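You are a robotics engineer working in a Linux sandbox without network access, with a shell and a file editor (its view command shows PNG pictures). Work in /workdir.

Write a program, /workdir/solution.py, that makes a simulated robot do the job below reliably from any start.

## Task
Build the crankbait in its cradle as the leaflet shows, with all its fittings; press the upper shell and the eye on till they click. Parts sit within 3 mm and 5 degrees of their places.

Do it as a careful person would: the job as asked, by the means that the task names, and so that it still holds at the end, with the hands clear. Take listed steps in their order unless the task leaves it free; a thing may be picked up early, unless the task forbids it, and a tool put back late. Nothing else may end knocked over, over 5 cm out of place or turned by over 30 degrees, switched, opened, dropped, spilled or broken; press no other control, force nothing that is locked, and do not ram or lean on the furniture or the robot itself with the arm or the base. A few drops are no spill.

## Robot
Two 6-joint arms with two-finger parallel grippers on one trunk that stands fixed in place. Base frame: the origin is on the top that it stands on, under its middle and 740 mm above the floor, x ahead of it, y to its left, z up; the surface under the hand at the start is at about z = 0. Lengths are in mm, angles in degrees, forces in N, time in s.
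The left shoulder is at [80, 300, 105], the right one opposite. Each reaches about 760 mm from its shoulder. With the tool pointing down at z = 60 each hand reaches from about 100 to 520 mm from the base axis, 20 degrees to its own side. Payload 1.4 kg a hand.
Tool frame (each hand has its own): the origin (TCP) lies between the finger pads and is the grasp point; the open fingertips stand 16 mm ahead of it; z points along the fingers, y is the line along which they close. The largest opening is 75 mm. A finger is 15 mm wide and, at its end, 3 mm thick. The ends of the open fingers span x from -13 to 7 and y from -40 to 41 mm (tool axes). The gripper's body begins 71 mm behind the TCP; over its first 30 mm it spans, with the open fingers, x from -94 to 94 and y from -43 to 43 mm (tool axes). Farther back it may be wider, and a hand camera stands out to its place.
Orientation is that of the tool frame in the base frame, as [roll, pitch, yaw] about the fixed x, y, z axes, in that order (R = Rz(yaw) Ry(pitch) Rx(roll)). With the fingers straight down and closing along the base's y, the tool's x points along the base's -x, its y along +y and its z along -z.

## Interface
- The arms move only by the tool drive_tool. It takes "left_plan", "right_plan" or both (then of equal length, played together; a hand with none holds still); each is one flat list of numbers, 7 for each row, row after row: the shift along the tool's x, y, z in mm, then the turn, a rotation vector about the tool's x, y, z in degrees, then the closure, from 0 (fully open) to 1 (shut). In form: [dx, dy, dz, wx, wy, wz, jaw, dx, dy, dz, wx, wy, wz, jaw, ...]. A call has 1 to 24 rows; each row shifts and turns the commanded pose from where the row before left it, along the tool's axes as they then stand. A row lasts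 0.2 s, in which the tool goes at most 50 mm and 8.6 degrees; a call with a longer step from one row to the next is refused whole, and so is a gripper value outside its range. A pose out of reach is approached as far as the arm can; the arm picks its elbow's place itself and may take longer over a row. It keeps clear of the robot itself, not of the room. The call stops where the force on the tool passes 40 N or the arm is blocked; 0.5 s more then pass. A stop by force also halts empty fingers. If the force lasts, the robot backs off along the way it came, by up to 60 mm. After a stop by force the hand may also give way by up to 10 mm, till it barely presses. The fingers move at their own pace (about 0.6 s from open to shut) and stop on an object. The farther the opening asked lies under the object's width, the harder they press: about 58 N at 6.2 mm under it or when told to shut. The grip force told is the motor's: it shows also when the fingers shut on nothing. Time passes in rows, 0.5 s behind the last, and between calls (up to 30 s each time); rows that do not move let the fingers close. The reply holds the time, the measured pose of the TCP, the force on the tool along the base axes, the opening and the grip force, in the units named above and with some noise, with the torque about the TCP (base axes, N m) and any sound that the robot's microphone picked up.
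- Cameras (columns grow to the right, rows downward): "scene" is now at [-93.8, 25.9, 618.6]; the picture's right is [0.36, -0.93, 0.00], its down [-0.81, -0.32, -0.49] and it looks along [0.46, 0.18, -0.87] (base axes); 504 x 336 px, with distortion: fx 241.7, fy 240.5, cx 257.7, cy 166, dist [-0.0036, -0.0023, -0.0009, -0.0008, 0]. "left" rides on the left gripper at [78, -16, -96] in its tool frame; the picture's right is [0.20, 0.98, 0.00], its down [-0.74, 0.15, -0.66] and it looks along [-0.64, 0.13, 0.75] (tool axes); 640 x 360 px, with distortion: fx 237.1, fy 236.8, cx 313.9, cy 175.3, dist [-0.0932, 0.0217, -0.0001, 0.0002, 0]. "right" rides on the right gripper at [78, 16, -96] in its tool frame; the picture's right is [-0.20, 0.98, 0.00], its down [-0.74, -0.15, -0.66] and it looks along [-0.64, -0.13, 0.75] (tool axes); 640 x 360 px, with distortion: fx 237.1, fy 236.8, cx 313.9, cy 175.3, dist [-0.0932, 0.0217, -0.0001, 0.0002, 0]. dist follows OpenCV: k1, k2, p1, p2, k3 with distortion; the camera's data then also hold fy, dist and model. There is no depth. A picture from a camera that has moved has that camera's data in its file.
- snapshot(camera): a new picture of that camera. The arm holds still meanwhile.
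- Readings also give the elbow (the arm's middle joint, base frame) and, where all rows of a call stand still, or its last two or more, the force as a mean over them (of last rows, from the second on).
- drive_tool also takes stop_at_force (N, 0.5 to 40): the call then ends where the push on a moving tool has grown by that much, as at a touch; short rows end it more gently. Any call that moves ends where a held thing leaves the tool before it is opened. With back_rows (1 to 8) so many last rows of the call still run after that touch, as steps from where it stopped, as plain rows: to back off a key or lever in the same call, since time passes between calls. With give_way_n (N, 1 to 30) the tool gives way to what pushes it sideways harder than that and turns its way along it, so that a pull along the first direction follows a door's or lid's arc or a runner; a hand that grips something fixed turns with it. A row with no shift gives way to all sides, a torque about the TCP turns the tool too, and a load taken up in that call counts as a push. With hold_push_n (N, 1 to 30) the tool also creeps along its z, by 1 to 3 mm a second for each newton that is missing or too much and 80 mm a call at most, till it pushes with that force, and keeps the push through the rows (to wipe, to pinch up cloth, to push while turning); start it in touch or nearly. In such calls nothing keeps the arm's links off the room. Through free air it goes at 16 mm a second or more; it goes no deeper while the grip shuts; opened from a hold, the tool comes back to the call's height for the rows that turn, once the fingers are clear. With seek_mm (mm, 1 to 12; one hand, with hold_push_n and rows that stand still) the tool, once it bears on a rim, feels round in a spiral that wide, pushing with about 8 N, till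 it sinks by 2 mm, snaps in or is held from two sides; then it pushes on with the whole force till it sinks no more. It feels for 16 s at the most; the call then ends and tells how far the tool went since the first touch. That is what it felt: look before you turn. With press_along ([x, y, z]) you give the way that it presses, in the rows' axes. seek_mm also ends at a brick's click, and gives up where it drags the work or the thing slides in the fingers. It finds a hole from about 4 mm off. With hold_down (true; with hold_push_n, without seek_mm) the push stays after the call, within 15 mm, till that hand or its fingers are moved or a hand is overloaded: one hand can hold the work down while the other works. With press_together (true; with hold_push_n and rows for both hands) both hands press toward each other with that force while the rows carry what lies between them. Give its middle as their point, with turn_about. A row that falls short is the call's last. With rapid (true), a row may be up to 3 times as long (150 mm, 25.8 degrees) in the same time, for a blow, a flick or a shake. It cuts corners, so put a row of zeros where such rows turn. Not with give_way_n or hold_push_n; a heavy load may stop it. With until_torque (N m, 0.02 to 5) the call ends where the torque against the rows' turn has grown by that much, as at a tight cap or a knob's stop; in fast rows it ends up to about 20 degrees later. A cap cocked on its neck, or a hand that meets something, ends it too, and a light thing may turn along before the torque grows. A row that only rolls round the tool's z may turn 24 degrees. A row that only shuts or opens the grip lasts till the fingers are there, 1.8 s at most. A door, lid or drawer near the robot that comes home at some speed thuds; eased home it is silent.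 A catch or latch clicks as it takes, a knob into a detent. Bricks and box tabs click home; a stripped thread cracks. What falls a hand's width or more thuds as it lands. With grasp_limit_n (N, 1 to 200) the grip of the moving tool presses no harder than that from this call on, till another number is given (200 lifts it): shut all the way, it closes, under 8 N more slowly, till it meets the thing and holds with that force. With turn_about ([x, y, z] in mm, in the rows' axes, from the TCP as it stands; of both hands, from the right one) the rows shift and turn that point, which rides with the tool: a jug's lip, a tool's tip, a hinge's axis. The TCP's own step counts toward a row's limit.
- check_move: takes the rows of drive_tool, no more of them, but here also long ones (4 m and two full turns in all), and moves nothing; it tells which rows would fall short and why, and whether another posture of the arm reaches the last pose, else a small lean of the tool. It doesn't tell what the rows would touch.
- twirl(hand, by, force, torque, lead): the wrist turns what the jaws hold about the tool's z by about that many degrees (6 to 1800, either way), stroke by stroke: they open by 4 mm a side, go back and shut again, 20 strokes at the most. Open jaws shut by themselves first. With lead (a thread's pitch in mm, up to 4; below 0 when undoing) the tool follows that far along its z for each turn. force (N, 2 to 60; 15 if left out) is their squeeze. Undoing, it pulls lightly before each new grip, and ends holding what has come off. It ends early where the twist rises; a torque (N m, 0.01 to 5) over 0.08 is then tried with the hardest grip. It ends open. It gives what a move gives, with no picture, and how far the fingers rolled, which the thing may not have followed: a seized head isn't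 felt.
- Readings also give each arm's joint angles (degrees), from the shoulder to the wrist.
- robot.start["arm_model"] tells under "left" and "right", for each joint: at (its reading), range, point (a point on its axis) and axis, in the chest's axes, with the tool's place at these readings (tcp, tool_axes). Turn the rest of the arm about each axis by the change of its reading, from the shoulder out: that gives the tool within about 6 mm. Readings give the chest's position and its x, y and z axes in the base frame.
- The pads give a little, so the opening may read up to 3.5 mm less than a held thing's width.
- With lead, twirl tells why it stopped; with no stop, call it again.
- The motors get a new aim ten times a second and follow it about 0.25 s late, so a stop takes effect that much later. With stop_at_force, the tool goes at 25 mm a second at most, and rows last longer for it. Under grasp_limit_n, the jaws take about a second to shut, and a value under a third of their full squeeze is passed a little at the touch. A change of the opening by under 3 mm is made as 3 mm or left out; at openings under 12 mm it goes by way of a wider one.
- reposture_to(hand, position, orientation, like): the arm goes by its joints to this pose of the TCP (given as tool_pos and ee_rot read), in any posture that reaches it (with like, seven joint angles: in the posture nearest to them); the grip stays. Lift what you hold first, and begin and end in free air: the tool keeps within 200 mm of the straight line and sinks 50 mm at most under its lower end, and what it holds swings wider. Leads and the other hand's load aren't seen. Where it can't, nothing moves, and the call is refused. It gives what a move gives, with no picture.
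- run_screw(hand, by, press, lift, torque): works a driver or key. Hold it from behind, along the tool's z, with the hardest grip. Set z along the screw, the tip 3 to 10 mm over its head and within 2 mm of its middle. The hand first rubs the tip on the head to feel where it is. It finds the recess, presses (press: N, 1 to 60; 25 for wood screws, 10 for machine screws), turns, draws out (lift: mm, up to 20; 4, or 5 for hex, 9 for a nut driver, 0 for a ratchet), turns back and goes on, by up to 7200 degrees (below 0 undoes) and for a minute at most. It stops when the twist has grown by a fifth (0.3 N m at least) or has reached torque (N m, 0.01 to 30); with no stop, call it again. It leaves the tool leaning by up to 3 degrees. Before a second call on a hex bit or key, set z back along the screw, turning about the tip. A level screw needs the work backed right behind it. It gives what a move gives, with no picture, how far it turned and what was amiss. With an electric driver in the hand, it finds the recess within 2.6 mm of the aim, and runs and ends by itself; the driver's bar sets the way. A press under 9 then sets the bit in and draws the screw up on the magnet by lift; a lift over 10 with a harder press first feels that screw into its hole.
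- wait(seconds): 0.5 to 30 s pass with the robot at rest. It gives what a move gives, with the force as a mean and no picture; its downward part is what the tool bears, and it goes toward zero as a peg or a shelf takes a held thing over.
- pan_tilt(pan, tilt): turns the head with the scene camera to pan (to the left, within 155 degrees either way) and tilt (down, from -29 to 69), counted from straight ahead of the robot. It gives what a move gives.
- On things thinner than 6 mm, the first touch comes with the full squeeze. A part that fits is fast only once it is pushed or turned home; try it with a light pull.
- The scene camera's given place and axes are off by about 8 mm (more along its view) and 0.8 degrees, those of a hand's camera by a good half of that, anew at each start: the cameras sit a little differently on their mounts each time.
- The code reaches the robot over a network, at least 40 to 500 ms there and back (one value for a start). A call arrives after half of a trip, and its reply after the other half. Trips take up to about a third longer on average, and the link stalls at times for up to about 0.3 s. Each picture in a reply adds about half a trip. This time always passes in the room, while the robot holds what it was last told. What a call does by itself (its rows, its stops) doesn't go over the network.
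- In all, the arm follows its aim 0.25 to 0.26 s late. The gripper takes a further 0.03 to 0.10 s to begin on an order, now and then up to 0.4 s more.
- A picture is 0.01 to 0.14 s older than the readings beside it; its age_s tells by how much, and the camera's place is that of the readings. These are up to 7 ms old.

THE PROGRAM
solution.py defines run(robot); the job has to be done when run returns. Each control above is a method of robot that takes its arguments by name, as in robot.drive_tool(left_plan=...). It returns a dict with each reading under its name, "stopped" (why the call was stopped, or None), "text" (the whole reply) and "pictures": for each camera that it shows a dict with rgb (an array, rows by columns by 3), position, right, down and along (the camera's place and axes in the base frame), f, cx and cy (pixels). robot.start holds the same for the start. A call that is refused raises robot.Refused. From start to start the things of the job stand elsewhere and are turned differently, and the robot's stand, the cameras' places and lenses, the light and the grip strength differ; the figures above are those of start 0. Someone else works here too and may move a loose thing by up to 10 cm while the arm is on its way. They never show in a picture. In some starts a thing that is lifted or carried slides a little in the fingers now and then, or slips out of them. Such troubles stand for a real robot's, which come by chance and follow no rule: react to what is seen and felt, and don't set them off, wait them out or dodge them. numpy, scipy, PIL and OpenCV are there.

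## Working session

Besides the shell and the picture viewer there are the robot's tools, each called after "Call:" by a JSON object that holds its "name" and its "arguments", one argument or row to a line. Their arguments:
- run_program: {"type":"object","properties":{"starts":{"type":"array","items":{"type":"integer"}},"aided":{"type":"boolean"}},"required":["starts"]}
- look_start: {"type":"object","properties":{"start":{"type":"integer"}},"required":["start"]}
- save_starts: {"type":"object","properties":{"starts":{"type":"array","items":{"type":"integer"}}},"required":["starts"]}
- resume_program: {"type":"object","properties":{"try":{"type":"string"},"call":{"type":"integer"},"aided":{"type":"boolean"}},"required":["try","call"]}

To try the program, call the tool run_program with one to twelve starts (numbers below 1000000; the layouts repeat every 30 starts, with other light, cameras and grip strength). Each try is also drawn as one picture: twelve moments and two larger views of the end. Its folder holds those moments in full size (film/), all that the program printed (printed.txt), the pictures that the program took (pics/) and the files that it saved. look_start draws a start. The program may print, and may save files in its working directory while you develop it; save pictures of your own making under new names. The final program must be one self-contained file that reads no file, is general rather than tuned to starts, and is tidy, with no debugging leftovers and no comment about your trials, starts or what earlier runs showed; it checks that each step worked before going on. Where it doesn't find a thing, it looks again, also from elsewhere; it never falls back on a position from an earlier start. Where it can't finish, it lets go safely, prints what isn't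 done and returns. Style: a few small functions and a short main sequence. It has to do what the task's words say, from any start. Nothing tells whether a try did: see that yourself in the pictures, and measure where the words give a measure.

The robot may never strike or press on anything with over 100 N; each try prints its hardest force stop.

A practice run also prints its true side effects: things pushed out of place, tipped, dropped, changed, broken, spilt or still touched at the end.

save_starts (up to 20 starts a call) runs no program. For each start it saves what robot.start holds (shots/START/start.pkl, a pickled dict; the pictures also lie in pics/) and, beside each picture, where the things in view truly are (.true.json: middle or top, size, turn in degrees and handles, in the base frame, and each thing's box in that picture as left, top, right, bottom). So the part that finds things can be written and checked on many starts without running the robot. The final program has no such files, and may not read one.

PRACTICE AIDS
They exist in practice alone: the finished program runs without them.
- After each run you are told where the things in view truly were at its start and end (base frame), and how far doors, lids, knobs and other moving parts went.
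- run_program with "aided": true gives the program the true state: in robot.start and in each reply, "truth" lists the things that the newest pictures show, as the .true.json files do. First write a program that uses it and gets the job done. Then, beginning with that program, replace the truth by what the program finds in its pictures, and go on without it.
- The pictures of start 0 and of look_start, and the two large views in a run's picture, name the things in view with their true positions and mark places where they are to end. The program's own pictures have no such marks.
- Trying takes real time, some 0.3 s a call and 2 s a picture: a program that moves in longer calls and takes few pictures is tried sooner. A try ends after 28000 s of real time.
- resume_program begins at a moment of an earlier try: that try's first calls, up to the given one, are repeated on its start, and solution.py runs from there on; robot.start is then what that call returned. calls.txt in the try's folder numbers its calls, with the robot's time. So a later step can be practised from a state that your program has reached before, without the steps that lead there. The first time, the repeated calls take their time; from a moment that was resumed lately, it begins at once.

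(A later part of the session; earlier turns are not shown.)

```bash
cd /workdir; cat src/h_plan.py; cat src/c_models.py; cat lv.py iv.py s5.py
```

```text
# ---------------------------------------------------------------- planning

GAP, HOVER = 6, 36


def hand_cloud():
    """Points on the hand with its fingers shut, and the way that each goes as they open."""
    finger = [(x, y, z) for z in (16, 13, 10, 6, 2, -3, -9, -16, -23, -30, -38)
              for x in np.linspace(7, np.interp(z, [-46, -30, -9, 16], [-70, -47, -27, -4.5]), 5)
              for y in np.linspace(0, GAP + np.interp(z, [-46, -30, -9, 16], [30, 16.2, 7.7, 2.8]), 3)]
    body = [*itertools.product(np.linspace(-90, 7, 9), np.linspace(-52, 52, 9), [-46]),
            *itertools.product((62, 78, 94), (-32, 0, 32), (-80, -112)),
            *np.vstack([level(circle(-44, 0, 42, 8), z) for z in (-100, -150, -200, -250)])]
    return (np.vstack([finger, np.multiply(finger, (1, -1, 1)), body]),
            np.repeat([(0, .5, 0), (0, -.5, 0), (0, 0, 0)], [len(finger), len(finger), len(body)], axis=0))


HAND, SPREAD = hand_cloud()


def cloud(arm):
    """Points on a hand and on what it holds, in the tool frame."""
    points = HAND + (arm.opening - 2 * GAP * (not arm.load)) * SPREAD
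    return np.vstack([points, moved(arm.load.offset, arm.load.shape.corners)]) if arm.load else points


def sunk(maps, tools, clouds):
    """How deep the points that ride on each tool pose lie under each height map."""
    points = clouds @ tools[:, :3, :3].swapaxes(1, 2) + tools[:, None, :3, 3]
    k = cells(points)
    return [(heights[k] - points[..., 2]).max(1) for heights in maps]


def effort(arm, tools, widths, ground, hover=HOVER, slack=0):
    """How awkward each tool pose is; infinite where it cannot be had, even with some slack."""
    shape, widths = tools.shape[:-2], np.broadcast_to(widths, tools.shape[:-2]).ravel()
    tools = tools.reshape(-1, 4, 4)
    cost = np.full(len(tools), np.inf)
    likely = np.nonzero((arm.links.solve(tools, rounds=0)[1] > -8) & (tools[:, 2, 2] < -.5))[0]
    for k in np.array_split(likely, len(likely) // 400 + 1):
        q, room = arm.solve(tools[k], 2)
        room = np.minimum(room - 2.5, arm.solve(at(z=hover) @ tools[k], 2)[1]) if hover else room - 2.5
        hard, soft = sunk(ground, tools[k], HAND + widths[k, None, None] * SPREAD)
        steep = np.maximum(-tools[k, 2, :3] @ unit(np.array([-78, 0, 112])), .2)
        awkward = np.minimum(1 / steep ** 2 - 1, 7) + 4 * (1 + tools[k, 2, 2])
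        tight = np.maximum([(8 - room) / 3, soft / 4, 2 * hard, (60 - q[:, 2]) / 3 * bool(hover)], 0).sum(0)
        snagged = sum(np.maximum(0, 6 - norm(q - snag, axis=1) / 5) for snag in arm.snags)
        cost[k] = np.where((room > -slack / 2) & (hard < .1 + slack), awkward + tight + snagged, np.inf)
    return cost.reshape(shape)


def free_stops(part, ground):
    """Poses for a part on the bare mat (spot, yaw), and how tight a place each is."""
    room = cv2.distanceTransform((ground[1] < 3).astype(np.uint8), cv2.DIST_L2, 5)
    spots = np.mgrid[130:460:30, -330:460:30].reshape(2, -1).T
    spots = spots[np.argsort(norm(spots - (200, 0), axis=1))]
    stops = np.array([at(*spot, -part.foot) for spot in spots])[:, None] @ [turn(z=yaw) for yaw in range(0, 360, 15)]
    corners = np.vstack(part.shape.solids)
    body = np.vstack([corners, (corners + corners.mean(0)) / 2])
    room = room[cells(body @ stops[..., :3, :3].swapaxes(-1, -2) + stops[..., None, :3, 3])].min(-1)
    good = np.nonzero(room.max(1) > 12)[0][:36]
    return stops[good], np.where(room > 8, np.maximum(30 - room, 0) / 4, np.inf)[good]


def route(bench, part, aside=False):
    """A part's next move, to its seat or to a stop on the mat.

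    Gives the arm, the grip, the poses in which to take and to leave the part, and whether that is its seat.
    """
    ground, holder = bench.ground(part), part.anchor if part.held else None
    grips = part.grips + ([Grip(inv(part.offset), holder.opening)] if holder else [])
    G, widths, extra = (np.array([getattr(grip, key) for grip in grips]) for key in ('T', 'width', 'cost'))

    def table(poses, wanted, slack=0):
        cost = np.full(poses.shape[:-2] + wanted.shape, np.inf)
        for a, (arm, k) in enumerate(zip(bench.arms, wanted)):
            cost[..., a, k] = effort(arm, poses[..., None, :, :] @ G[k], widths[k], ground, slack=slack) + extra[k] / 2
        return cost

    every = np.ones((2, len(grips)), bool)
    starts, ends = part.twins(part.T), part.twins(at(z=part.rise) @ part.goal)
    take, give = table(starts, every & (not holder), 3 * (part.tries > 6)), table(ends, every)
    if holder:
        take[0, bench.arms.index(holder), -1] = 0
        give[..., -1] = table(ends, take[0] == 0, 4)[..., -1]
    if part.hook:
        entry = table(at(z=part.depth) @ ends @ part.hook.entry, every, 4)
        give = np.maximum(give, np.minimum(entry, give + 15))
    total = take.min(0) + give + 1000 * aside
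    seats, bother = len(ends), 25 if part.shape is LIP else 7 if part.slug else 12
    if total.min() > bother + 2:
        stops, tight = free_stops(part, ground)
        onward = (table(stops, np.isfinite(give.min(0))) + give.min(0)).min((2, 3))
        onward = onward.min(1, keepdims=True) if part.round else onward
        onward = np.minimum(onward, 40 + norm(stops[..., :3, 3] - part.goal[:3, 3], axis=-1) / 20)
        askew = holder or starts[:, 2, 2].max() < .9
        for tilt in (0, -8, 8, -16, 16, 90, 104) if askew else (0,):
            trouble = bother + (tilt / 10) ** 2 + 40 * (0 < abs(tilt) < 90 and part.shape is LIP)
            if trouble > total.min():
                break
            leaning = turn(x=tilt) if part.shape is HANGER or part.shape is LIP and tilt >= 90 else turn(y=tilt)
            leave = at(z=part.foot - moved(leaning, part.shape.corners)[:, 2].min()) @ stops @ leaning
            if tilt == 90:
                onward = np.minimum(table(leave, every & (G[:, 2, 2] < -.5)).min((2, 3)), 60)
            cost = take.min(0) + table(at(z=2) @ leave, np.isfinite(take.min(0)), 4 if holder else 2) + trouble
            total = np.concatenate([total, (cost + (onward + tight)[..., None, None]).reshape(-1, *every.shape)])
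            ends = np.concatenate([ends, leave.reshape(-1, 4, 4)])
    if not np.isfinite(total.min()):
        raise Trouble(f'no hand can move the {part.name}')
    end, a, g = np.unravel_index(total.argmin(), total.shape)
    return bench.arms[a], grips[g], starts[take[:, a, g].argmin()], ends[end], end < seats


def swing(bench, arm, goal):
    """Takes an arm to joint angles, over what stands on the table."""
    if arm.parked or arm.adrift or abs(arm.trim).max() > 1.5:
        arm.reset_aim()
    start, ground, points = arm.aim + arm.trim, bench.ground()[1:], cloud(arm)
    s = np.linspace(0, 1, 41)[:, None]
    bump, options = np.minimum(1, 6 * np.minimum(s, 1 - s)), []
    for lift in (0, 3, 6, 10, 15, 22, 30, 40):
        path = start + (goal - start) * (np.clip(1.25 * s - .125, 0, 1) if lift else s) - bump * [0, lift, 0, 0, 0, 0]
        path[:, 1] = np.maximum(path[:, 1], min(-50, start[1], goal[1]))
        poses = arm.pose(path)
        away = np.minimum(*(norm(poses[:, :2, 3] - end[:2, 3], axis=1) for end in poses[[0, -1]]))
        depth = sunk(ground, poses, points)[0] + np.minimum(8 + away / 2, 30)
        cramp = np.maximum(-arm.links.room(path, poses), 0).sum()
        options.append((np.maximum(depth, 0).sum() + 100 * cramp + lift, lift, path, poses))
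    _, _, path, poses = min(options, key=lambda option: option[:2])
    hops = np.array([unstep(inv(a) @ b) for a, b in zip(poses, poses[1:])])
    rows = np.r_[0, np.cumsum(np.maximum(norm(hops[:, :3], axis=1) / 38, norm(hops[:, 3:], axis=1) / 7.5) + 1e-6)]
    marks = np.linspace(0, rows[-1], int(rows[-1]) + 2)[1:]
    if not arm.play(np.array([np.interp(marks, rows, angles) for angles in path.T]).T):
        raise Trouble(f'the {arm.side} arm was stopped on its way')


def park(bench, arm):
    if not arm.parked:
        swing(bench, arm, PARKED)
        arm.parked = True


def travel(bench, arm, T):
    """Takes a hand to a pose in free air, with the other one out of the way."""
    park(bench, bench.arms[arm is bench.arms[0]])
    swing(bench, arm, arm.solve(T)[0])


def view(bench, point, distance, arms=None, shun=()):
    """Looks at a point from about a distance, and from another side than any of the eyes to shun."""
    ground, options = [bench.ground()[1] + margin for margin in (10, 50)], []
    turned = np.array([hand(0, 0, 0, yaw, lean) for yaw in range(0, 360, 15) for lean in range(-30, 56, 7)])
    for arm, farther, aside in itertools.product(arms or bench.arms, (1, .85, 1.25), (0, -.55, .55)):
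        cameras, tools = turned @ arm.mount, turned.copy()
        rays = cameras[:, :3, :3] @ unit(np.array([aside, -.35, 1]))
        tools[:, :3, 3] = point - farther * distance * rays - cameras[:, :3, 3]
        cost = 3 * arm.parked + 8 * abs(farther - 1) + 3 * abs(aside) + 6 * (1 + rays[:, 2])
        cost += abs(arm.links.solve(tools, rounds=0)[0] - arm.q).max(1) / 100
        for eye in shun:
            apart = .4 if norm((eye - point)[:2]) < 1 else .85
            cost += 12 * np.maximum(0, 1 - norm(rays - unit(point - eye), axis=1) / apart)
        k = cost < min([option[0] for option in options], default=np.inf)
        if k.any():
            cost = cost[k] + effort(arm, tools[k], 75, ground, 0)
            options.append((cost.min(), arm, tools[k][cost.argmin()]))
    cost, arm, T = min(options, key=lambda option: option[0])
    if not np.isfinite(cost):
        raise Trouble('no hand camera can look there')
    travel(bench, arm, T)
    return bench.look(arm)


# ---------------------------------------------------------------- the things

ANY, LIGHTER, DARKER = (0, 0, 0), (1, 1, 1), (-1, -1, -1)
# A colour is a range of log(red / green) and of log(blue / green), both counted from the mat's.
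MAT, WOOD = [(-.08, .075), (-.09, .06)], [(.3, .56), (-.36, -.02)]
GREY, CREAM, GREEN = [(.13, .28), (.1, .25)], [(.15, .3), (-.05, .09)], [(-.6, .5), (-1.6, -.38)]
BRASS, YELLOW = [(.1, .8), (-2, -.45)], [(.2, .65), (-2.5, -.5)]
ORANGE, RED = [(.5, 1.4), (-1.4, .05)], [(.75, 2), (-.22, .3)]
COLOURS = [[(-9., 9.), (-9., 9.)], MAT, WOOD, GREY, CREAM, GREEN, BRASS, YELLOW, ORANGE, RED]
FLANK = np.array([(-80, 3), (-77, 8), (-70, 14.5), (-58, 21), (-42, 25.5), (-25, 27), (-5, 26.5),
                  (17, 23.6), (38, 19.6), (58, 15.2), (80, 10)])
OUTLINE = np.vstack([FLANK * (1, -1), FLANK[::-1]])
POCKETS = [(-30, 2, 7.6), (-7, 2, 7.6), (15, 4, 6.1), (36, 3, 6.1)]
RECESSES = [(-19, -16.9), (24, -12.4)]
SLIT = at(-52.4, -9.3, 0, 225)
SOCKET = (-60.5, 4)
SLAB = prism(box(-90, 90, -100, 100), 0, 12)


def half_width(x):
    return np.interp(x, *FLANK.T)


def belly(x0, x1):
    return [(x, -half_width(x)) for x in (x0, *(x for x in FLANK[:, 0] if x0 < x < x1), x1)]


def lower_shell():
    """Origin in the middle of the flat face; x toward the tail, the belly at -y."""
    rim = [(-80, 3), *belly(-80, -63.5)], [*belly(-60.5, -21.5)]
    for (x, y), end in zip(RECESSES, (21.5, 80)):
        rim[1].extend((x + u, y + v) for u, v in [(-2.5, -3.5), (-8.5, -3.5), (-8.5, 3.5),
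                                                  (8.5, 3.5), (8.5, -3.5), (2.5, -3.5)])
        rim[1].extend(belly(x + 2.5, end))
    tail = [(80, 3.5), (71.5, 3.5), (71.5, 7), (64.5, 7)]
    rim[1].extend([*np.array(tail) * (1, -1), *tail[::-1], *FLANK[::-1]])
    slit = moved(SLIT, level([(11, -1.75), (0, -1.75), (0, 1.75), (11, 1.75)], 0))
    lines = [level(r, 0) for r in rim] + [slit] + [closed(circle(*p)[::-1], 0) for p in POCKETS]
    pegs = [prism(circle(x, y, 2.5, 8), 0, 5) for x, y in [(-48, 11), (54, 0)]]
    return Shape(CREAM, [prism(OUTLINE, -14, 0), *pegs], lines=[(line, (-.6, -.6, -1)) for line in lines], gap=1.5)


def upper_shell():
    """Origin in the middle of the flat face, which lies downward."""
    body = np.vstack([prism(OUTLINE, 0, 7.6), level(OUTLINE * (.996, .972), 11.5), level(OUTLINE * (.96, .885), 14)])
    lines = [(closed(circle(*SOCKET, 6.5, 24), 14), (-.5, 1, -.5))]
    for x in -28 + 18.1 * np.arange(6):
        y = .8 * half_width(x)
        lines += [(level([(x + 3, -6), (x + 1.9, 0), (x + 1.9 + .098 * y, y)], 14), (.3, 1, 0)),
                  (level([(x - 1 - .156 * y, y), (x - 1, 0), (x + 1.1, -6)], 14), (.3, 1, 0))]
    return Shape(GREEN, [body], ANY, lines, gap=2)


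def cradle():
    """Origin on the table under the shell's middle."""
    pins = [prism(circle(x, y, 4, 12), 10, 18) for x, y in
            [(-84.5, 0), (-40, 30.5), (-40, -30.5), (48, 22.2), (48, -22.2)]]
    lines = [(closed(box(-112, 135.5, -49, 49), 10), (-1, 0, -.6)), (closed(OUTLINE, 10), ANY)]
    return Shape(GREY, [*pins, prism(box(80.7, 111, -5, 5), 10, 21)], LIGHTER, lines, 2.5,
                 [prism(box(-113, 137, -50, 50), 0, 10)])


def board():
    """The board of the fittings; origin on the table under its middle."""
    rings = [prism(circle(x, 70, radius, 24), 12.3, 16.4) for x, radius in [(-68, 12), (-22, 12), (24, 10.5), (68, 10.5)]]
    rails = prism(box(-67, -37, 0, 12), 12, 18)
    return Shape(WOOD, rings, (1, .5, 0), [(closed(box(-89.5, 89.5, -99.5, 99.5), 11.7), (-1, 0, 0))], 2.5, [SLAB, rails])


def hanger():
    """Origin under the middle of the T head; the ring lies toward -y."""
    turns = np.radians(np.linspace(-19, -341, 18))
    ring = np.c_[6.1 * np.sin(turns), 6.1 * np.cos(turns) - 17.5]
    rim = [*ring, (2, -3), (8, -3), (8, 3), (-8, 3), (-8, -3), (-2, -3)]
    solids = [prism(p, 0, 2.5) for p in (box(-8, 8, -3, 3), box(-2, 2, -13, 0), ring)]
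    lines = closed(rim, 2.5), closed(circle(0, -17.5, 3.5)[::-1], 2.5)
    shape = Shape(GREY, solids, lines=[(line, ANY) for line in lines], gap=.7)
    shape.least, shape.sure, shape.mirror = 80, .56, True
    return shape


def fin():
    """Origin under the front of the T head; the blade lies toward +x."""
    blades = [[(17, -side), (17, 8 * side), (45, 22 * side), (59, 22 * side), (49, 0)] for side in (1, -1)]
    return Shape(RED, [prism(p, 0, 3) for p in (box(0, 6, -6.5, 6.5), box(1, 18, -3, 3), *blades)], (-.7, 1, 0))


def lip():
    """Stands on edge; origin in the middle of the tab's end, the blade toward +x."""
    half = np.array([(15.3, 10.8), (21, 14), (40, 14), (46, 9.8), (48, 0)])
    plates = box(0, 17, -10.8, 10.8), [*half, *half * (1, -1)]
    creases = [(np.array([(x, -1.1, z * side), (x, 1.1, z * side)]), ANY)
               for x, z in [(0, 10.8), *half[1:]] for side in (1, -1)]
    return Shape(ORANGE, [prism(p, -1.4, 1.4)[:, [0, 2, 1]] for p in plates], (-1, 1.2, -.3), 2 * creases)


def eye():
    body = lathe((4.7, 0), (5.9, 2), (6, 4.5), (5.7, 7), (4.3, 8))
    return Shape(YELLOW, [body], (-.2, -.5, 1), [(closed(circle(0, 0, 3.3), 8), (1, 1, 0))], gap=.7)


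def slug(radius, colour, tint):
    """A weight or rattle; origin in the middle of its foot."""
    rim = circle(0, 0, radius - 1.15, 24)
    ends = [(closed(rim, 20), (-.5, -.5, -1)), (closed(rim[::-1], 0), (-.5, -.5, -1))] if colour is GREY else []
    shape = Shape(colour, [lathe((radius - 1, 0), (radius, 1), (radius, 19), (radius - 1, 20))], tint, ends, .8)
    shape.loose = Steel(GREY, shape.solids, DARKER, gap=.8) if colour is GREY else shape
    shape.sunk = Shape(colour, [lathe((radius + .6, 10.5), (radius, 19), (radius - 1, 20))], tint, gap=.8)
    return shape


def fingers(opening):
    """The two fingers, in the tool frame."""
    cuts = [(16, 7, -4.5, 0, 0, 2.8), (-9, 6.4, -27, .8, 1.2, 7.7), (-30, 6.5, -47, 1.6, 2.4, 16.2)]
    solids = []
    for side in (1, -1):
        rings = [[(x, side * (opening / 2 + y), z) for x, y in [(near, a), (near, thick), (far, b), (far, b + 2)]]
                 for z, near, far, a, b, thick in cuts]
        solids += [rings[0] + rings[1], rings[1] + rings[2]]
    return Shape(None, solids, LIGHTER, gap=1.5)


def palm(opening):
    """What of the hand lies behind the fingertips and may stand in a picture."""
    cuts = [(-29, 7, -47, 16.5), (-55, 7, -60, 28), (-75, -4, -60, 28)]
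    roots = [[(x, side * (opening / 2 + y), z) for z, near, far, thick in cuts
              for x, y in [(near, 0), (near, thick), (far, 1), (far, 8)]] for side in (1, -1)]
    return Shape(None, [*roots, prism(box(-94, -6, -50, 50), -130, -59)])


LOWER, UPPER, CRADLE, BOARD = lower_shell(), upper_shell(), cradle(), board()
RINGS = Shape(None, BOARD.solids, LIGHTER, gap=2)
HANGER, FIN, LIP, EYE = hanger(), fin(), lip(), eye()
WEIGHT, RATTLE = slug(6.9, GREY, LIGHTER), slug(5.5, BRASS, (-.25, 0, 1))
"""lv.py run [first_call last_call] : list looks; with v: montage of crops about the fingertips; f: full frames"""
from dev import *
SH={'cradle':CRADLE,'board':BOARD,'lower':LOWER,'upper':UPPER,'weight':WEIGHT,'rattle':RATTLE,'hanger':HANGER,'lip':LIP,'fin':FIN,'eye':EYE}
exec(open('x_truth.py').read()); WSUNK,RSUNK,WLOOSE=WEIGHT.sunk,RATTLE.sunk,WEIGHT.loose
def load(run):
    f=open(sorted(glob.glob(f'runs/{run}*/log.pkl'),key=len)[0],'rb'); L=[]
    try:
        while True: L.append(pickle.load(f))
    except (EOFError,pickle.UnpicklingError): pass
    return L[0] if isinstance(L[0],list) else L
def pic_of(e):
    p=Picture(dict(rgb=e['rgb'] if e['rgb'].ndim==3 else cv2.imdecode(e['rgb'],1),f=e['cal'][0][0],fy=e['cal'][0][1],cx=e['cal'][1][0],cy=e['cal'][1][1],dist=e['cal'][2],right=[1,0,0],down=[0,1,0],along=[0,0,1],position=[0,0,0]),e['camera'],e.get('cast',(0,0)))
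    if 'cast' not in e:
        h=p.hues()[::3,::3]; m=within(h,[(-.5,-.1),(-.4,.1)])&(p.rgb[::3,::3,1]>40); p.cast=np.median(h[m],0); Picture.hues.cache_clear()
    p.screens=[(fingers(e['opening']),e['tool'],1),(palm(e['opening']),e['tool'],1)]+[(SH[k.split()[0]],T,-1 if 'shell' in k else .5) for k,T in e['T'].items()]
    return p
def truth_of(e,name,near):
    n=NAMES.get(name) or NAMES.get(name[:-2]); L=[t for t in e['truth'] if t['name']==n]
    return min(L,key=lambda t:norm(t['centre']-near)) if L else None
if __name__=='__main__':
    L=load(sys.argv[1]); a,b=int(sys.argv[2]),int(sys.argv[3]); mode=sys.argv[4] if len(sys.argv)>4 else ''; ims=[]
    for e in L:
        if not a<=e['n']<=b: continue
        if e['kind']=='note': print('  >>',e['text']); continue
        if e['kind']!='look':
            if 'c' in mode and e['kind']!='snapshot':
                r=e['r']; side='left' if 'left_plan' in e['kw'] or e['kw'].get('hand')=='left' else 'right'; print('     #%d'%e['n'],e['kind'],side,len(e['kw'].get(side+'_plan',[]))//7,'t',r['clock'],r[side+'_tool_pos'],'F',r[side+'_contact_force'],'open',r[side+'_opening'],r[side+'_grasp_force'],r['stopped'] or '')
            continue
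        fits=[f for f in e['fits'] if f[0] and {'WLOOSE':'WEIGHT','WSUNK':'WEIGHT','RSUNK':'RATTLE'}.get(f[0][0],f[0][0]).lower()==e['tag'].split(' ')[0]]; txt=''
        if fits:
            f=fits[-1]; t=truth_of(e,e['tag'],f[1][:3,3]); txt='fit %s y%.1f t%.1f s%.2f n%d'%(f[1][:3,3].round(1),yaw_of(f[1]),tilt_of(f[1]),f[2],f[3])
            if t: txt+=' true %s y%d t%d'%([int(x) for x in t['centre']],t['yaw'],t['tilt'])
        if 'q' not in mode: print('#%d'%e['n'],e['tag'],e['where'],e['side'][0],'tip',moved(e['tool'],[1,0,16]).round(1),'o%.1f F%.1f'%(e['opening'],e['push']),''.join(s[0] for s in e['seen']),txt)
        if 'v' in mode or 'f' in mode:
            p=pic_of(e); last={}
            for f in e['fits']:
                if f[0] and f[2]>.2: last[f[0][0]]=f[1]
            items=[(globals()[k],T) for k,T in last.items()] if 'n' not in mode else []
            if 'f' in mode: im=draw(p,items,1)
            else:
                c=p.pixels(fits[-1][1][:3,3]) if fits and 'p' in mode else p.pixels(moved(e['tool'],[0,0,22])); im=draw(p,items,1 if 'w' in mode else 2,(c,*((400,280) if 'w' in mode else (200,140))),.8)
            cv2.putText(im,'%d %s'%(e['n'],e['where'].split('<')[0]),(3,14),0,.5,(0,255,255),1); ims.append(im)
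    if ims:
        if os.path.exists('v/a.png'): os.remove('v/a.png')
        mont(ims,'v/a.png',2 if 'f' in mode else 4 if len(ims)>6 else 3)
"""iv.py RUN a b : believed minus true pose of the tagged part, relative to the lower shell"""
from hv import *
def rel(e):
    P=PARTS[e['tag']]; S=e['T']['lower shell']; mid=moved(e['T'][e['tag']],P.whole.middle) if e['tag'] in e['T'] else None
    t=truth_of(e,e['tag'],mid if mid is not None else S[:3,3]); c=[x for x in e['truth'] if x['name']=='lure cradle']
    if not t or not c or mid is None: return ''
    C=at(*c[0]['centre'][:2],0,c[0]['yaw'])@at(-12,0,24); g=moved(P.seat if e['tag']!='eye' else P.seat,P.whole.middle)
    B=inv(S@P.seat)@e['T'][e['tag']]
    return 'belief %s rot %s | true %s y%d t%d'%((moved(inv(S),mid)-g).round(1),unstep(B)[3:].round(0),(moved(inv(C),t['centre'])-g).round(0),wrap(t['yaw']-c[0]['yaw']-yaw_of(P.seat)),t['tilt'])
if __name__=='__main__':
    L=load('019_start'+sys.argv[1] if len(sys.argv[1])<3 else sys.argv[1]); np.set_printoptions(precision=1)
    for e in L:
        if e['kind']=='look' and int(sys.argv[2])<=e['n']<=int(sys.argv[3]):
            f=[f for f in e['fits'] if f[0] and f[0][0].lower()[:3]==e['tag'][:3]]
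            print(e['n'],''.join(c for c in e['where'] if not c.isdigit()),e['side'][0],'F%.0f'%e['push'],''.join(s[0] for s in e['seen']),'s%.2f'%f[-1][2] if f else '',rel(e))
from lv import *
ims=[]
for run,ns in (('025_start49',(441,443,447,449,453)),('025_start43',(487,489,491,493,495))):
    L=load(run)
    for e in L:
        if e['kind']=='look' and e['n'] in ns:
            p=pic_of(e); f=[f for f in e['fits'] if f[0]==['LIP']]; print(e['n'],[(round(x[2],2),x[3],unstep(inv(e['T']['lip'])@x[1]).round(1)) for x in f],'in hand',unstep(inv(PADS)@inv(e['tool'])@e['T']['lip']@e['grip']@PADS).round(1), 'open',e['opening'])
            im=draw(p,[(LIP,f[0][1])],3,(p.pixels(moved(e['tool'],[0,0,22])),110,170),.8); cv2.putText(im,str(e['n']),(3,14),0,.5,(0,255,255),1); ims.append(im)
mont(ims,'v/a.png',5)
```

```bash
cd /workdir; ls runs | sed 's/_start.*//' | uniq -c; du -sh runs; cat x_common.py x8.py; cat hv.py | head -30; nproc; free -g | head -2
```

```text
      1 002
      1 004
      1 005
      1 006
      1 007
      1 008
      1 009
      1 010
      3 011
      1 012
      1 013
      2 014
     12 015
      2 016
      8 017
      2 018
     12 019
      1 020
      2 021
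     12 022
      8 023
     12 024
     12 025
7.6G	runs


import pickle, time, traceback, sys
np.set_printoptions(precision=1,suppress=True,linewidth=200)
CAP=900; TAG=['']; PEND=[]; OUT=[]; SAID=['']
_print=print
def print(*a):
    s=' '.join(str(x) for x in a)
    if s!=SAID[0]: _print(s)
    SAID[0]=s
def log(e,keep=False):
    if not OUT: OUT.append(open('log.pkl','wb'))
    PEND.append(e)
    while len(PEND)>12: pickle.dump(PEND.pop(0),OUT[0])
    OUT[0].flush()
def dump():
    while PEND: pickle.dump(PEND.pop(0),OUT[0])
    OUT[0].flush()
class Cap(Exception): pass
class Spy:
    """counts calls, keeps texts and truth"""
    def __init__(s,robot,n=0): s.robot,s.start,s.n,s.truth,s.Refused=robot,robot.start,n,[],robot.Refused
    def __getattr__(s,name):
        if name.startswith('__'): raise AttributeError(name)
        def call(**kw):
            if s.n>=CAP: raise Cap()
            r=getattr(s.robot,name)(**kw); s.n+=1
            if name=='snapshot': s.truth=r.get('truth') or []
            else: s.last=r
            log(dict(kind=name,n=s.n,tag=TAG[0],kw=kw,where=sys._getframe(2).f_code.co_name+'<'+sys._getframe(3).f_code.co_name,r={k:v for k,v in r.items() if k not in('pictures','truth')}))
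            if r.get('stopped') or 'heard' in r['text']: print('  #%d'%s.n,str(r.get('stopped') or '')[17:60],*[l[:50] for l in r['text'].split('\n') if 'heard' in l])
            return r
        return call
def note_(bench,text): log(dict(kind='note',n=bench.robot.n,tag=TAG[0],text=text))
_look=Bench.look
def _logged(bench,arm):
    p=_look(bench,arm)
    e=dict(kind='look',n=bench.robot.n,tag=TAG[0],where=sys._getframe(1).f_code.co_name+'<'+sys._getframe(2).f_code.co_name+'<'+sys._getframe(3).f_code.co_name,side=arm.side,rgb=cv2.imencode('.png',p.rgb)[1],cal=(p.focal,p.centre,p.lens),cast=p.cast,camera=p.camera,tool=arm.T,q=arm.q,aim=arm.aim+arm.trim,opening=arm.opening,push=arm.push,
        T={t.name:t.T for t in bench.known()},seen=[t.name for t in bench.things if t.seen],truth=bench.robot.truth,fits=[],grip=arm.load.grip.T if arm.load else None)
    log(e); p.fits=e['fits']; return p
Bench.look=_logged
_locate=locate; _fit=fit
WSUNK,RSUNK,WLOOSE=WEIGHT.sunk,RATTLE.sunk,WEIGHT.loose
def note(picture,shape,f,guess):
    if hasattr(picture,'fits'): picture.fits.append(([k for k,v in globals().items() if v is shape][:1],f.T,f.score,f.count,guess))
    return f
def locate(picture,shape,guesses,cov,*a,**k): return note(picture,shape,_locate(picture,shape,guesses,cov,*a,**k),guesses[0])
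def fit(views,T,*a,**k):
    f=_fit(views,T,*a,**k)
    return note(*views[-1],f,T) if sys._getframe(1).f_code.co_name in('track','seated') else f
_advance=advance; _run=run
def advance(bench,part):
    if TAG[0]!=part.name: _print('#%d'%bench.robot.n,part.name,end='; ')
    TAG[0]=part.name; _advance(bench,part)
def spied(name,show):
    f=globals()[name]
    def g(bench,*a):
        r=f(bench,*a); t=show(r,*a); note_(bench,name+' '+t)
        if r is not None and not r: _print(name[:4]+'-',end=' ')
        return r
    globals()[name]=g
for _n in('hook_in','work_in'): spied(_n,lambda r,arm,part,seat,*_: '%s %s q %s'%(bool(r),seat.T[:3,:3].T@seat.miss(),arm.q.round()))
spied('seated',lambda r,part: str(r)); spied('press',lambda r,part,spot: '%s %s'%(r,spot))
spied('set_down',lambda r,*a: _print('aside',end=' ') or '')
def run(robot):
    robot=Spy(robot); log(dict(kind='start',n=-1,tag='',start=robot.start))
    try: _run(robot)
    except Cap: print('cap')
    except Exception: print(traceback.format_exc()[-700:])
spied('rake',lambda r,*a: _print('rake',end=' ') or '')
spied('let_down',lambda r,*a: _print('let_down',end=' ') or '')
CAP=850
"""hv.py RUN part n1 n2 ... : zoom on a part's seat, raw and with the goal pose drawn"""
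from lv import *
PARTS={p.name:p for p in leaflet(Thing('cradle',CRADLE))}
def goal_of(e,name): return e['T']['lower shell']@PARTS[name].seat
if __name__=='__main__':
    ims=[]
    for spec in sys.argv[1:]:
        run,ns=spec.split(':'); L=load('019_start'+run if len(run)<3 else run)
        for e in L:
            if e['kind']=='look' and str(e['n']) in ns.split(','):
                p=pic_of(e); P=PARTS[e['tag']]; G=goal_of(e,e['tag']); c=p.pixels(moved(G,P.shape.middle)); s=(70,70) if 'hang' in e['tag'] else (140,140)
                for items in ([],[(P.whole,G)]):
                    im=draw(p,items,280//s[0],(c,*s),.6); cv2.putText(im,'%s %d'%(run,e['n']),(3,14),0,.5,(0,255,255),1); ims.append(im)
    mont(ims,'v/a.png',4)
2
               total        used        free      shared  buff/cache   available
Mem:               3           0           2           0           0           3
```

```bash
cd /workdir; cat src/a_geo.py src/b_shape.py; cat dev.py | head -60
```

```text
"""Builds the crankbait in its cradle, in the order of the leaflet.

Every thing is found by fitting its drawn shape to the edges in a hand camera's
picture. The arms are steered by those fits, since their own readings are off by
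more than the half millimetre of play that the fittings have.
Lengths are in mm, angles in degrees; poses are 4 x 4 matrices.
"""
import contextlib
import functools
import itertools

import cv2
import numpy as np
from scipy.linalg import block_diag
from scipy.ndimage import gaussian_filter1d
from scipy.spatial import ConvexHull
from scipy.spatial.transform import Rotation

norm = np.linalg.norm
UP = np.array([0., 0., 1.])


class Trouble(Exception):
    """A step did not work."""


# ---------------------------------------------------------------- poses

def step(v):
    """The pose made of a shift v[:3] and a rotation vector v[3:]."""
    T = np.eye(4)
    T[:3, :3] = cv2.Rodrigues(np.radians(np.array(v[3:], float)))[0]
    T[:3, 3] = v[:3]
    return T


def unstep(T):
    return np.r_[T[:3, 3], Rotation.from_matrix(T[:3, :3]).as_rotvec(degrees=True)]


def at(x=0., y=0., z=0., yaw=0.):
    return step([x, y, z, 0, 0, yaw])


def turn(x=0., y=0., z=0.):
    return step([0, 0, 0, x, y, z])


def frame(axes, origin):
    u, _, vt = np.linalg.svd(np.array(axes, float).T)
    T = at(*origin)
    T[:3, :3] = u @ vt
    return T


def inv(T):
    R = np.eye(4)
    R[:3, :3] = T[:3, :3].T
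    R[:3, 3] = -T[:3, 3] @ T[:3, :3]
    return R


def moved(T, points):
    return np.asarray(points, float) @ T[:3, :3].T + T[:3, 3]


def unit(v):
    return v / (norm(v, axis=-1, keepdims=True) + 1e-12)


def yaw_of(T):
    return np.degrees(np.arctan2(T[1, 0], T[0, 0]))


def tilt_of(T):
    return np.degrees(np.arccos(np.clip(T[2, 2], -1, 1)))


def wrap(angle):
    return (angle + 180) % 360 - 180


# ---------------------------------------------------------------- shapes

def level(outline, z):
    return np.c_[np.array(outline, float), np.full(len(outline), z)]


def closed(outline, z):
    return level([*outline, outline[0]], z)


def prism(outline, low, high):
    return np.vstack([level(outline, low), level(outline, high)])


def box(x0, x1, y0, y1):
    return [(x0, y0), (x1, y0), (x1, y1), (x0, y1)]


def circle(x, y, radius, n=16):
    a = np.arange(n) * 2 * np.pi / n
    return np.c_[x + radius * np.cos(a), y + radius * np.sin(a)]


def lathe(*rings):
    return np.vstack([level(circle(0, 0, radius, 24), z) for radius, z in rings])


def along(starts, ends, gap):
    """Points about a gap apart on the given segments, with their directions."""
    count = np.maximum(1, np.round(norm(ends - starts, axis=1) / gap)).astype(int)
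    k = np.repeat(np.arange(len(count)), count)
    part = (np.arange(len(k)) - (np.cumsum(count) - count)[k] + .5) / count[k]
    return starts[k] + part[:, None] * (ends - starts)[k], unit(ends - starts)[k]


class Shape:
    """Convex solids, and lines drawn on them.

    A tint is the change of colour across an edge, from the inside outward or
    from the left of a line to its right; all zero if it may be any. Supports
    are further solids whose own edges are not looked for. Loose and sunk are the
    shapes that show of it on the table and in its seat.
    """
    blur, least, sure, mirror = 1, 15, .45, False

    def __init__(self, colour, solids, tint=None, lines=(), gap=1., supports=()):
        self.solids, self.supports = [np.array(s, float) for s in solids], list(supports)
        self.faces = [np.unique(ConvexHull(s).equations.round(6), axis=0) for s in self.solids]
        self.balls = [(s.mean(0), norm(s - s.mean(0), axis=1).max()) for s in self.solids]
        self.colour, self.tint, self.gap, self.loose, self.sunk = colour, tint, gap, self, self
        self.kind = 'steel' if self.blur > 1 else 'brass' if colour is BRASS else 'plain'
        self.bleed = .55 if colour in (GREY, BRASS) and gap < 1 else .15
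        inner = np.vstack([s.mean(0) + k * (s - s.mean(0)) for s in self.supports[:1] or self.solids for k in (.75, .45)])
        self.inner = inner[::len(inner) // 50 + 1]
        self.corners = np.vstack(self.solids + self.supports)
        self.middle, self.marks = (self.corners.min(0) + self.corners.max(0)) / 2, []
        for line, line_tint in lines:
            points, ways = along(line[:-1], line[1:], gap)
            self.marks.append((points, ways, np.tile(line_tint, (len(points), 1))))

    def hides(self, eye, points, margin=0., short=.6):
        """Which of the points have this shape between them and the eye."""
        hidden, rays = np.zeros(len(points), bool), points - eye
        length = norm(rays, axis=1)
        for faces, (centre, radius) in zip(self.faces, self.balls):
            toward = centre - eye
            near = toward @ toward - (rays @ toward / length) ** 2 < (radius + 2 * abs(margin)) ** 2
            if near.any():
                rate = rays[near] @ faces[:, :3].T + 1e-9
                meet = (margin - faces[:, 3] - faces[:, :3] @ eye) / rate
                enter, leave = np.where(rate < 0, meet, 0).max(1), np.where(rate > 0, meet, np.inf).min(1)
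                hidden[near] |= enter < np.minimum(leave, 1 - short / length[near])
        return hidden

    def facing(self, up):
        return self

    def edges(self, eye):
        """Points, directions and tints of the edges that show from the eye."""
        found = [(p[k], w[k], t[k]) for p, w, t in self.marks for k in [~self.hides(eye, p)]]
        for solid in self.solids if self.tint is not None else ():
            ahead = unit(solid.mean(0) - eye)
            side = unit(np.cross(ahead, [.31, .53, .79]))
            flat = (solid - eye) @ np.c_[side, np.cross(side, ahead)] / ((solid - eye) @ ahead)[:, None]
            rim = solid[cv2.convexHull(flat.astype(np.float32), returnPoints=False).ravel()]
            points, ways = along(rim, np.roll(rim, -1, 0), self.gap)
            outside = points + .3 * unit(np.cross(points - eye, ways))
            k = ~self.hides(eye, outside, short=-1000)
            found.append((points[k], ways[k], np.tile(self.tint, (k.sum(), 1))))
        return [np.vstack(column) for column in zip(*found)]


class Steel(Shape):
    """A polished solid: its sides mirror the ground, and only what faces up shows grey, with a soft edge."""
    blur = 2

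    def facing(self, up):
        heights = self.corners @ up
        return Shape(self.colour, [self.corners[heights > heights.max() - 4]], self.tint, gap=self.gap)
import glob,pickle,sys,os
for _f in sorted(glob.glob('/workdir/src/[a-y]_*.py')): exec(compile(open(_f).read(),_f,'exec'))
from ld import snaps
from scipy.optimize import least_squares
from mont import mont
np.set_printoptions(precision=2,suppress=True,linewidth=160)
def draw(pic,items,scale=2,crop=None,gamma=1,dots=True):
    im=(255*(pic.rgb/255)**gamma).astype(np.uint8)[...,::-1]
    im=cv2.resize(np.ascontiguousarray(im),None,fx=scale,fy=scale,interpolation=cv2.INTER_CUBIC)
    for k,(shape,T) in enumerate(items):
        _,uv,n,t=pic.edges(shape,T)
        if len(uv)==0: continue
        off,tr=find_edges(pic.image(shape.kind),uv,n,t,1.5)
        for u,o,w in zip(uv,off,tr):
            q=((u+.5)*scale-.5)
            cv2.circle(im,(int(q[0]*16),int(q[1]*16)),10,(255,80,0) if w>.3 and abs(o)<.6 else (255,0,255),-1,cv2.LINE_AA,4)
    if crop is not None:
        c,w,h=crop; im=cv2.getRectSubPix(im,(int(w*scale),int(h*scale)),(float(round(c[0]*scale)),float(round(c[1]*scale))))
    return np.ascontiguousarray(im[::-1,::-1])
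def adjust(views,build,par,sig,Ts,covs,rounds=(3,2,1.5,1.5),mask=None):
    """views: list of lists of (pic,key); build(par,key)->Shape. Joint GN over poses and shape parameters."""
    par=np.array(par,float); par0=par.copy(); sig=np.array(sig,float); Ts=list(Ts); T0=list(Ts); n=len(par); free=np.nonzero(sig>0)[0]
    for reach in rounds:
        cache={}
        def sh(j,key):
            if (j,key) not in cache:
                q=par.copy()
                if j>=0: q[j]+=.02
                cache[j,key]=build(q,key)
            return cache[j,key]
        rows=[];miss=[];tr=[]
        for i,V in enumerate(views):
            for pic,key in V:
                T=Ts[i]; pts,uv,nn,t=pic.edges(sh(-1,key),T)
                if mask is not None: k=mask(pic,pts,uv,nn); pts,uv,nn,t=pts[k],uv[k],nn[k],t[k]
                if not len(pts): continue
                o,w=find_edges(pic,uv,nn,t,reach); J=np.zeros((len(pts),len(free)+6*len(Ts)))
                for a,d in enumerate(.01*np.eye(6)): J[:,len(free)+6*i+a]=((pic.pixels(moved(T@step(d),pts))-uv)*nn).sum(1)/.01
                for a,j in enumerate(free):
                    p2=sh(j,key).edges(moved(inv(T),pic.eye))[0]; D=norm(pts[:,None]-p2[None],axis=2); k=D.argmin(1)
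                    J[:,a]=np.where(D.min(1)<.07,((pic.pixels(moved(T,p2[k]))-uv)*nn).sum(1)/.02,0)
                rows.append(J);miss.append(o);tr.append(w)
        J=np.vstack(rows);miss=np.concatenate(miss);tr=np.concatenate(tr)
        from scipy.linalg import block_diag
        F=block_diag(np.diag(1/sig[free]**2),*[np.linalg.inv(c) for c in covs]); off=np.concatenate([(par-par0)[free]]+[unstep(inv(a)@b) for a,b in zip(T0,Ts)]); ch=np.zeros(len(off))
        for width in np.geomspace(reach,max(.3,reach/5),5):
            w=tr/(1+((miss-J@ch)/width)**2)**2/.16; H=J.T@(w[:,None]*J)+F; ch=np.linalg.solve(H,J.T@(w*miss)-F@off)
        par[free]+=ch[:len(free)]; Ts=[T@step(ch[len(free)+6*i:][:6]) for i,T in enumerate(Ts)]
    print('median res %.3f n %d'%(np.median(abs(miss-J@ch)[tr>.3]),len(miss)),'sd',np.sqrt(np.diag(np.linalg.inv(H))[:len(free)]))
    return par,Ts
def toolpose(r,side):
    T=at(*r[side+'_tool_pos']); T[:3,:3]=Rotation.from_euler('xyz',r[side+'_ee_rot'],degrees=True).as_matrix(); return T
def placed(shape,T):
    s=Shape(shape.colour,[moved(T,x) for x in shape.solids],shape.tint,gap=shape.gap); s.marks=[(moved(T,p),w@T[:3,:3].T,t) for p,w,t in shape.marks]; return s
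def picture(s):
    pic=Picture(s[2]); T=toolpose(s[3],s[1]); o=s[3][s[1]+'_opening']; pic.screens=[(fingers(o),T,5),(palm(o),T,5)]; return pic
import json
def layout(s):
    T={}
    for cam in('scene','left','right'):
```

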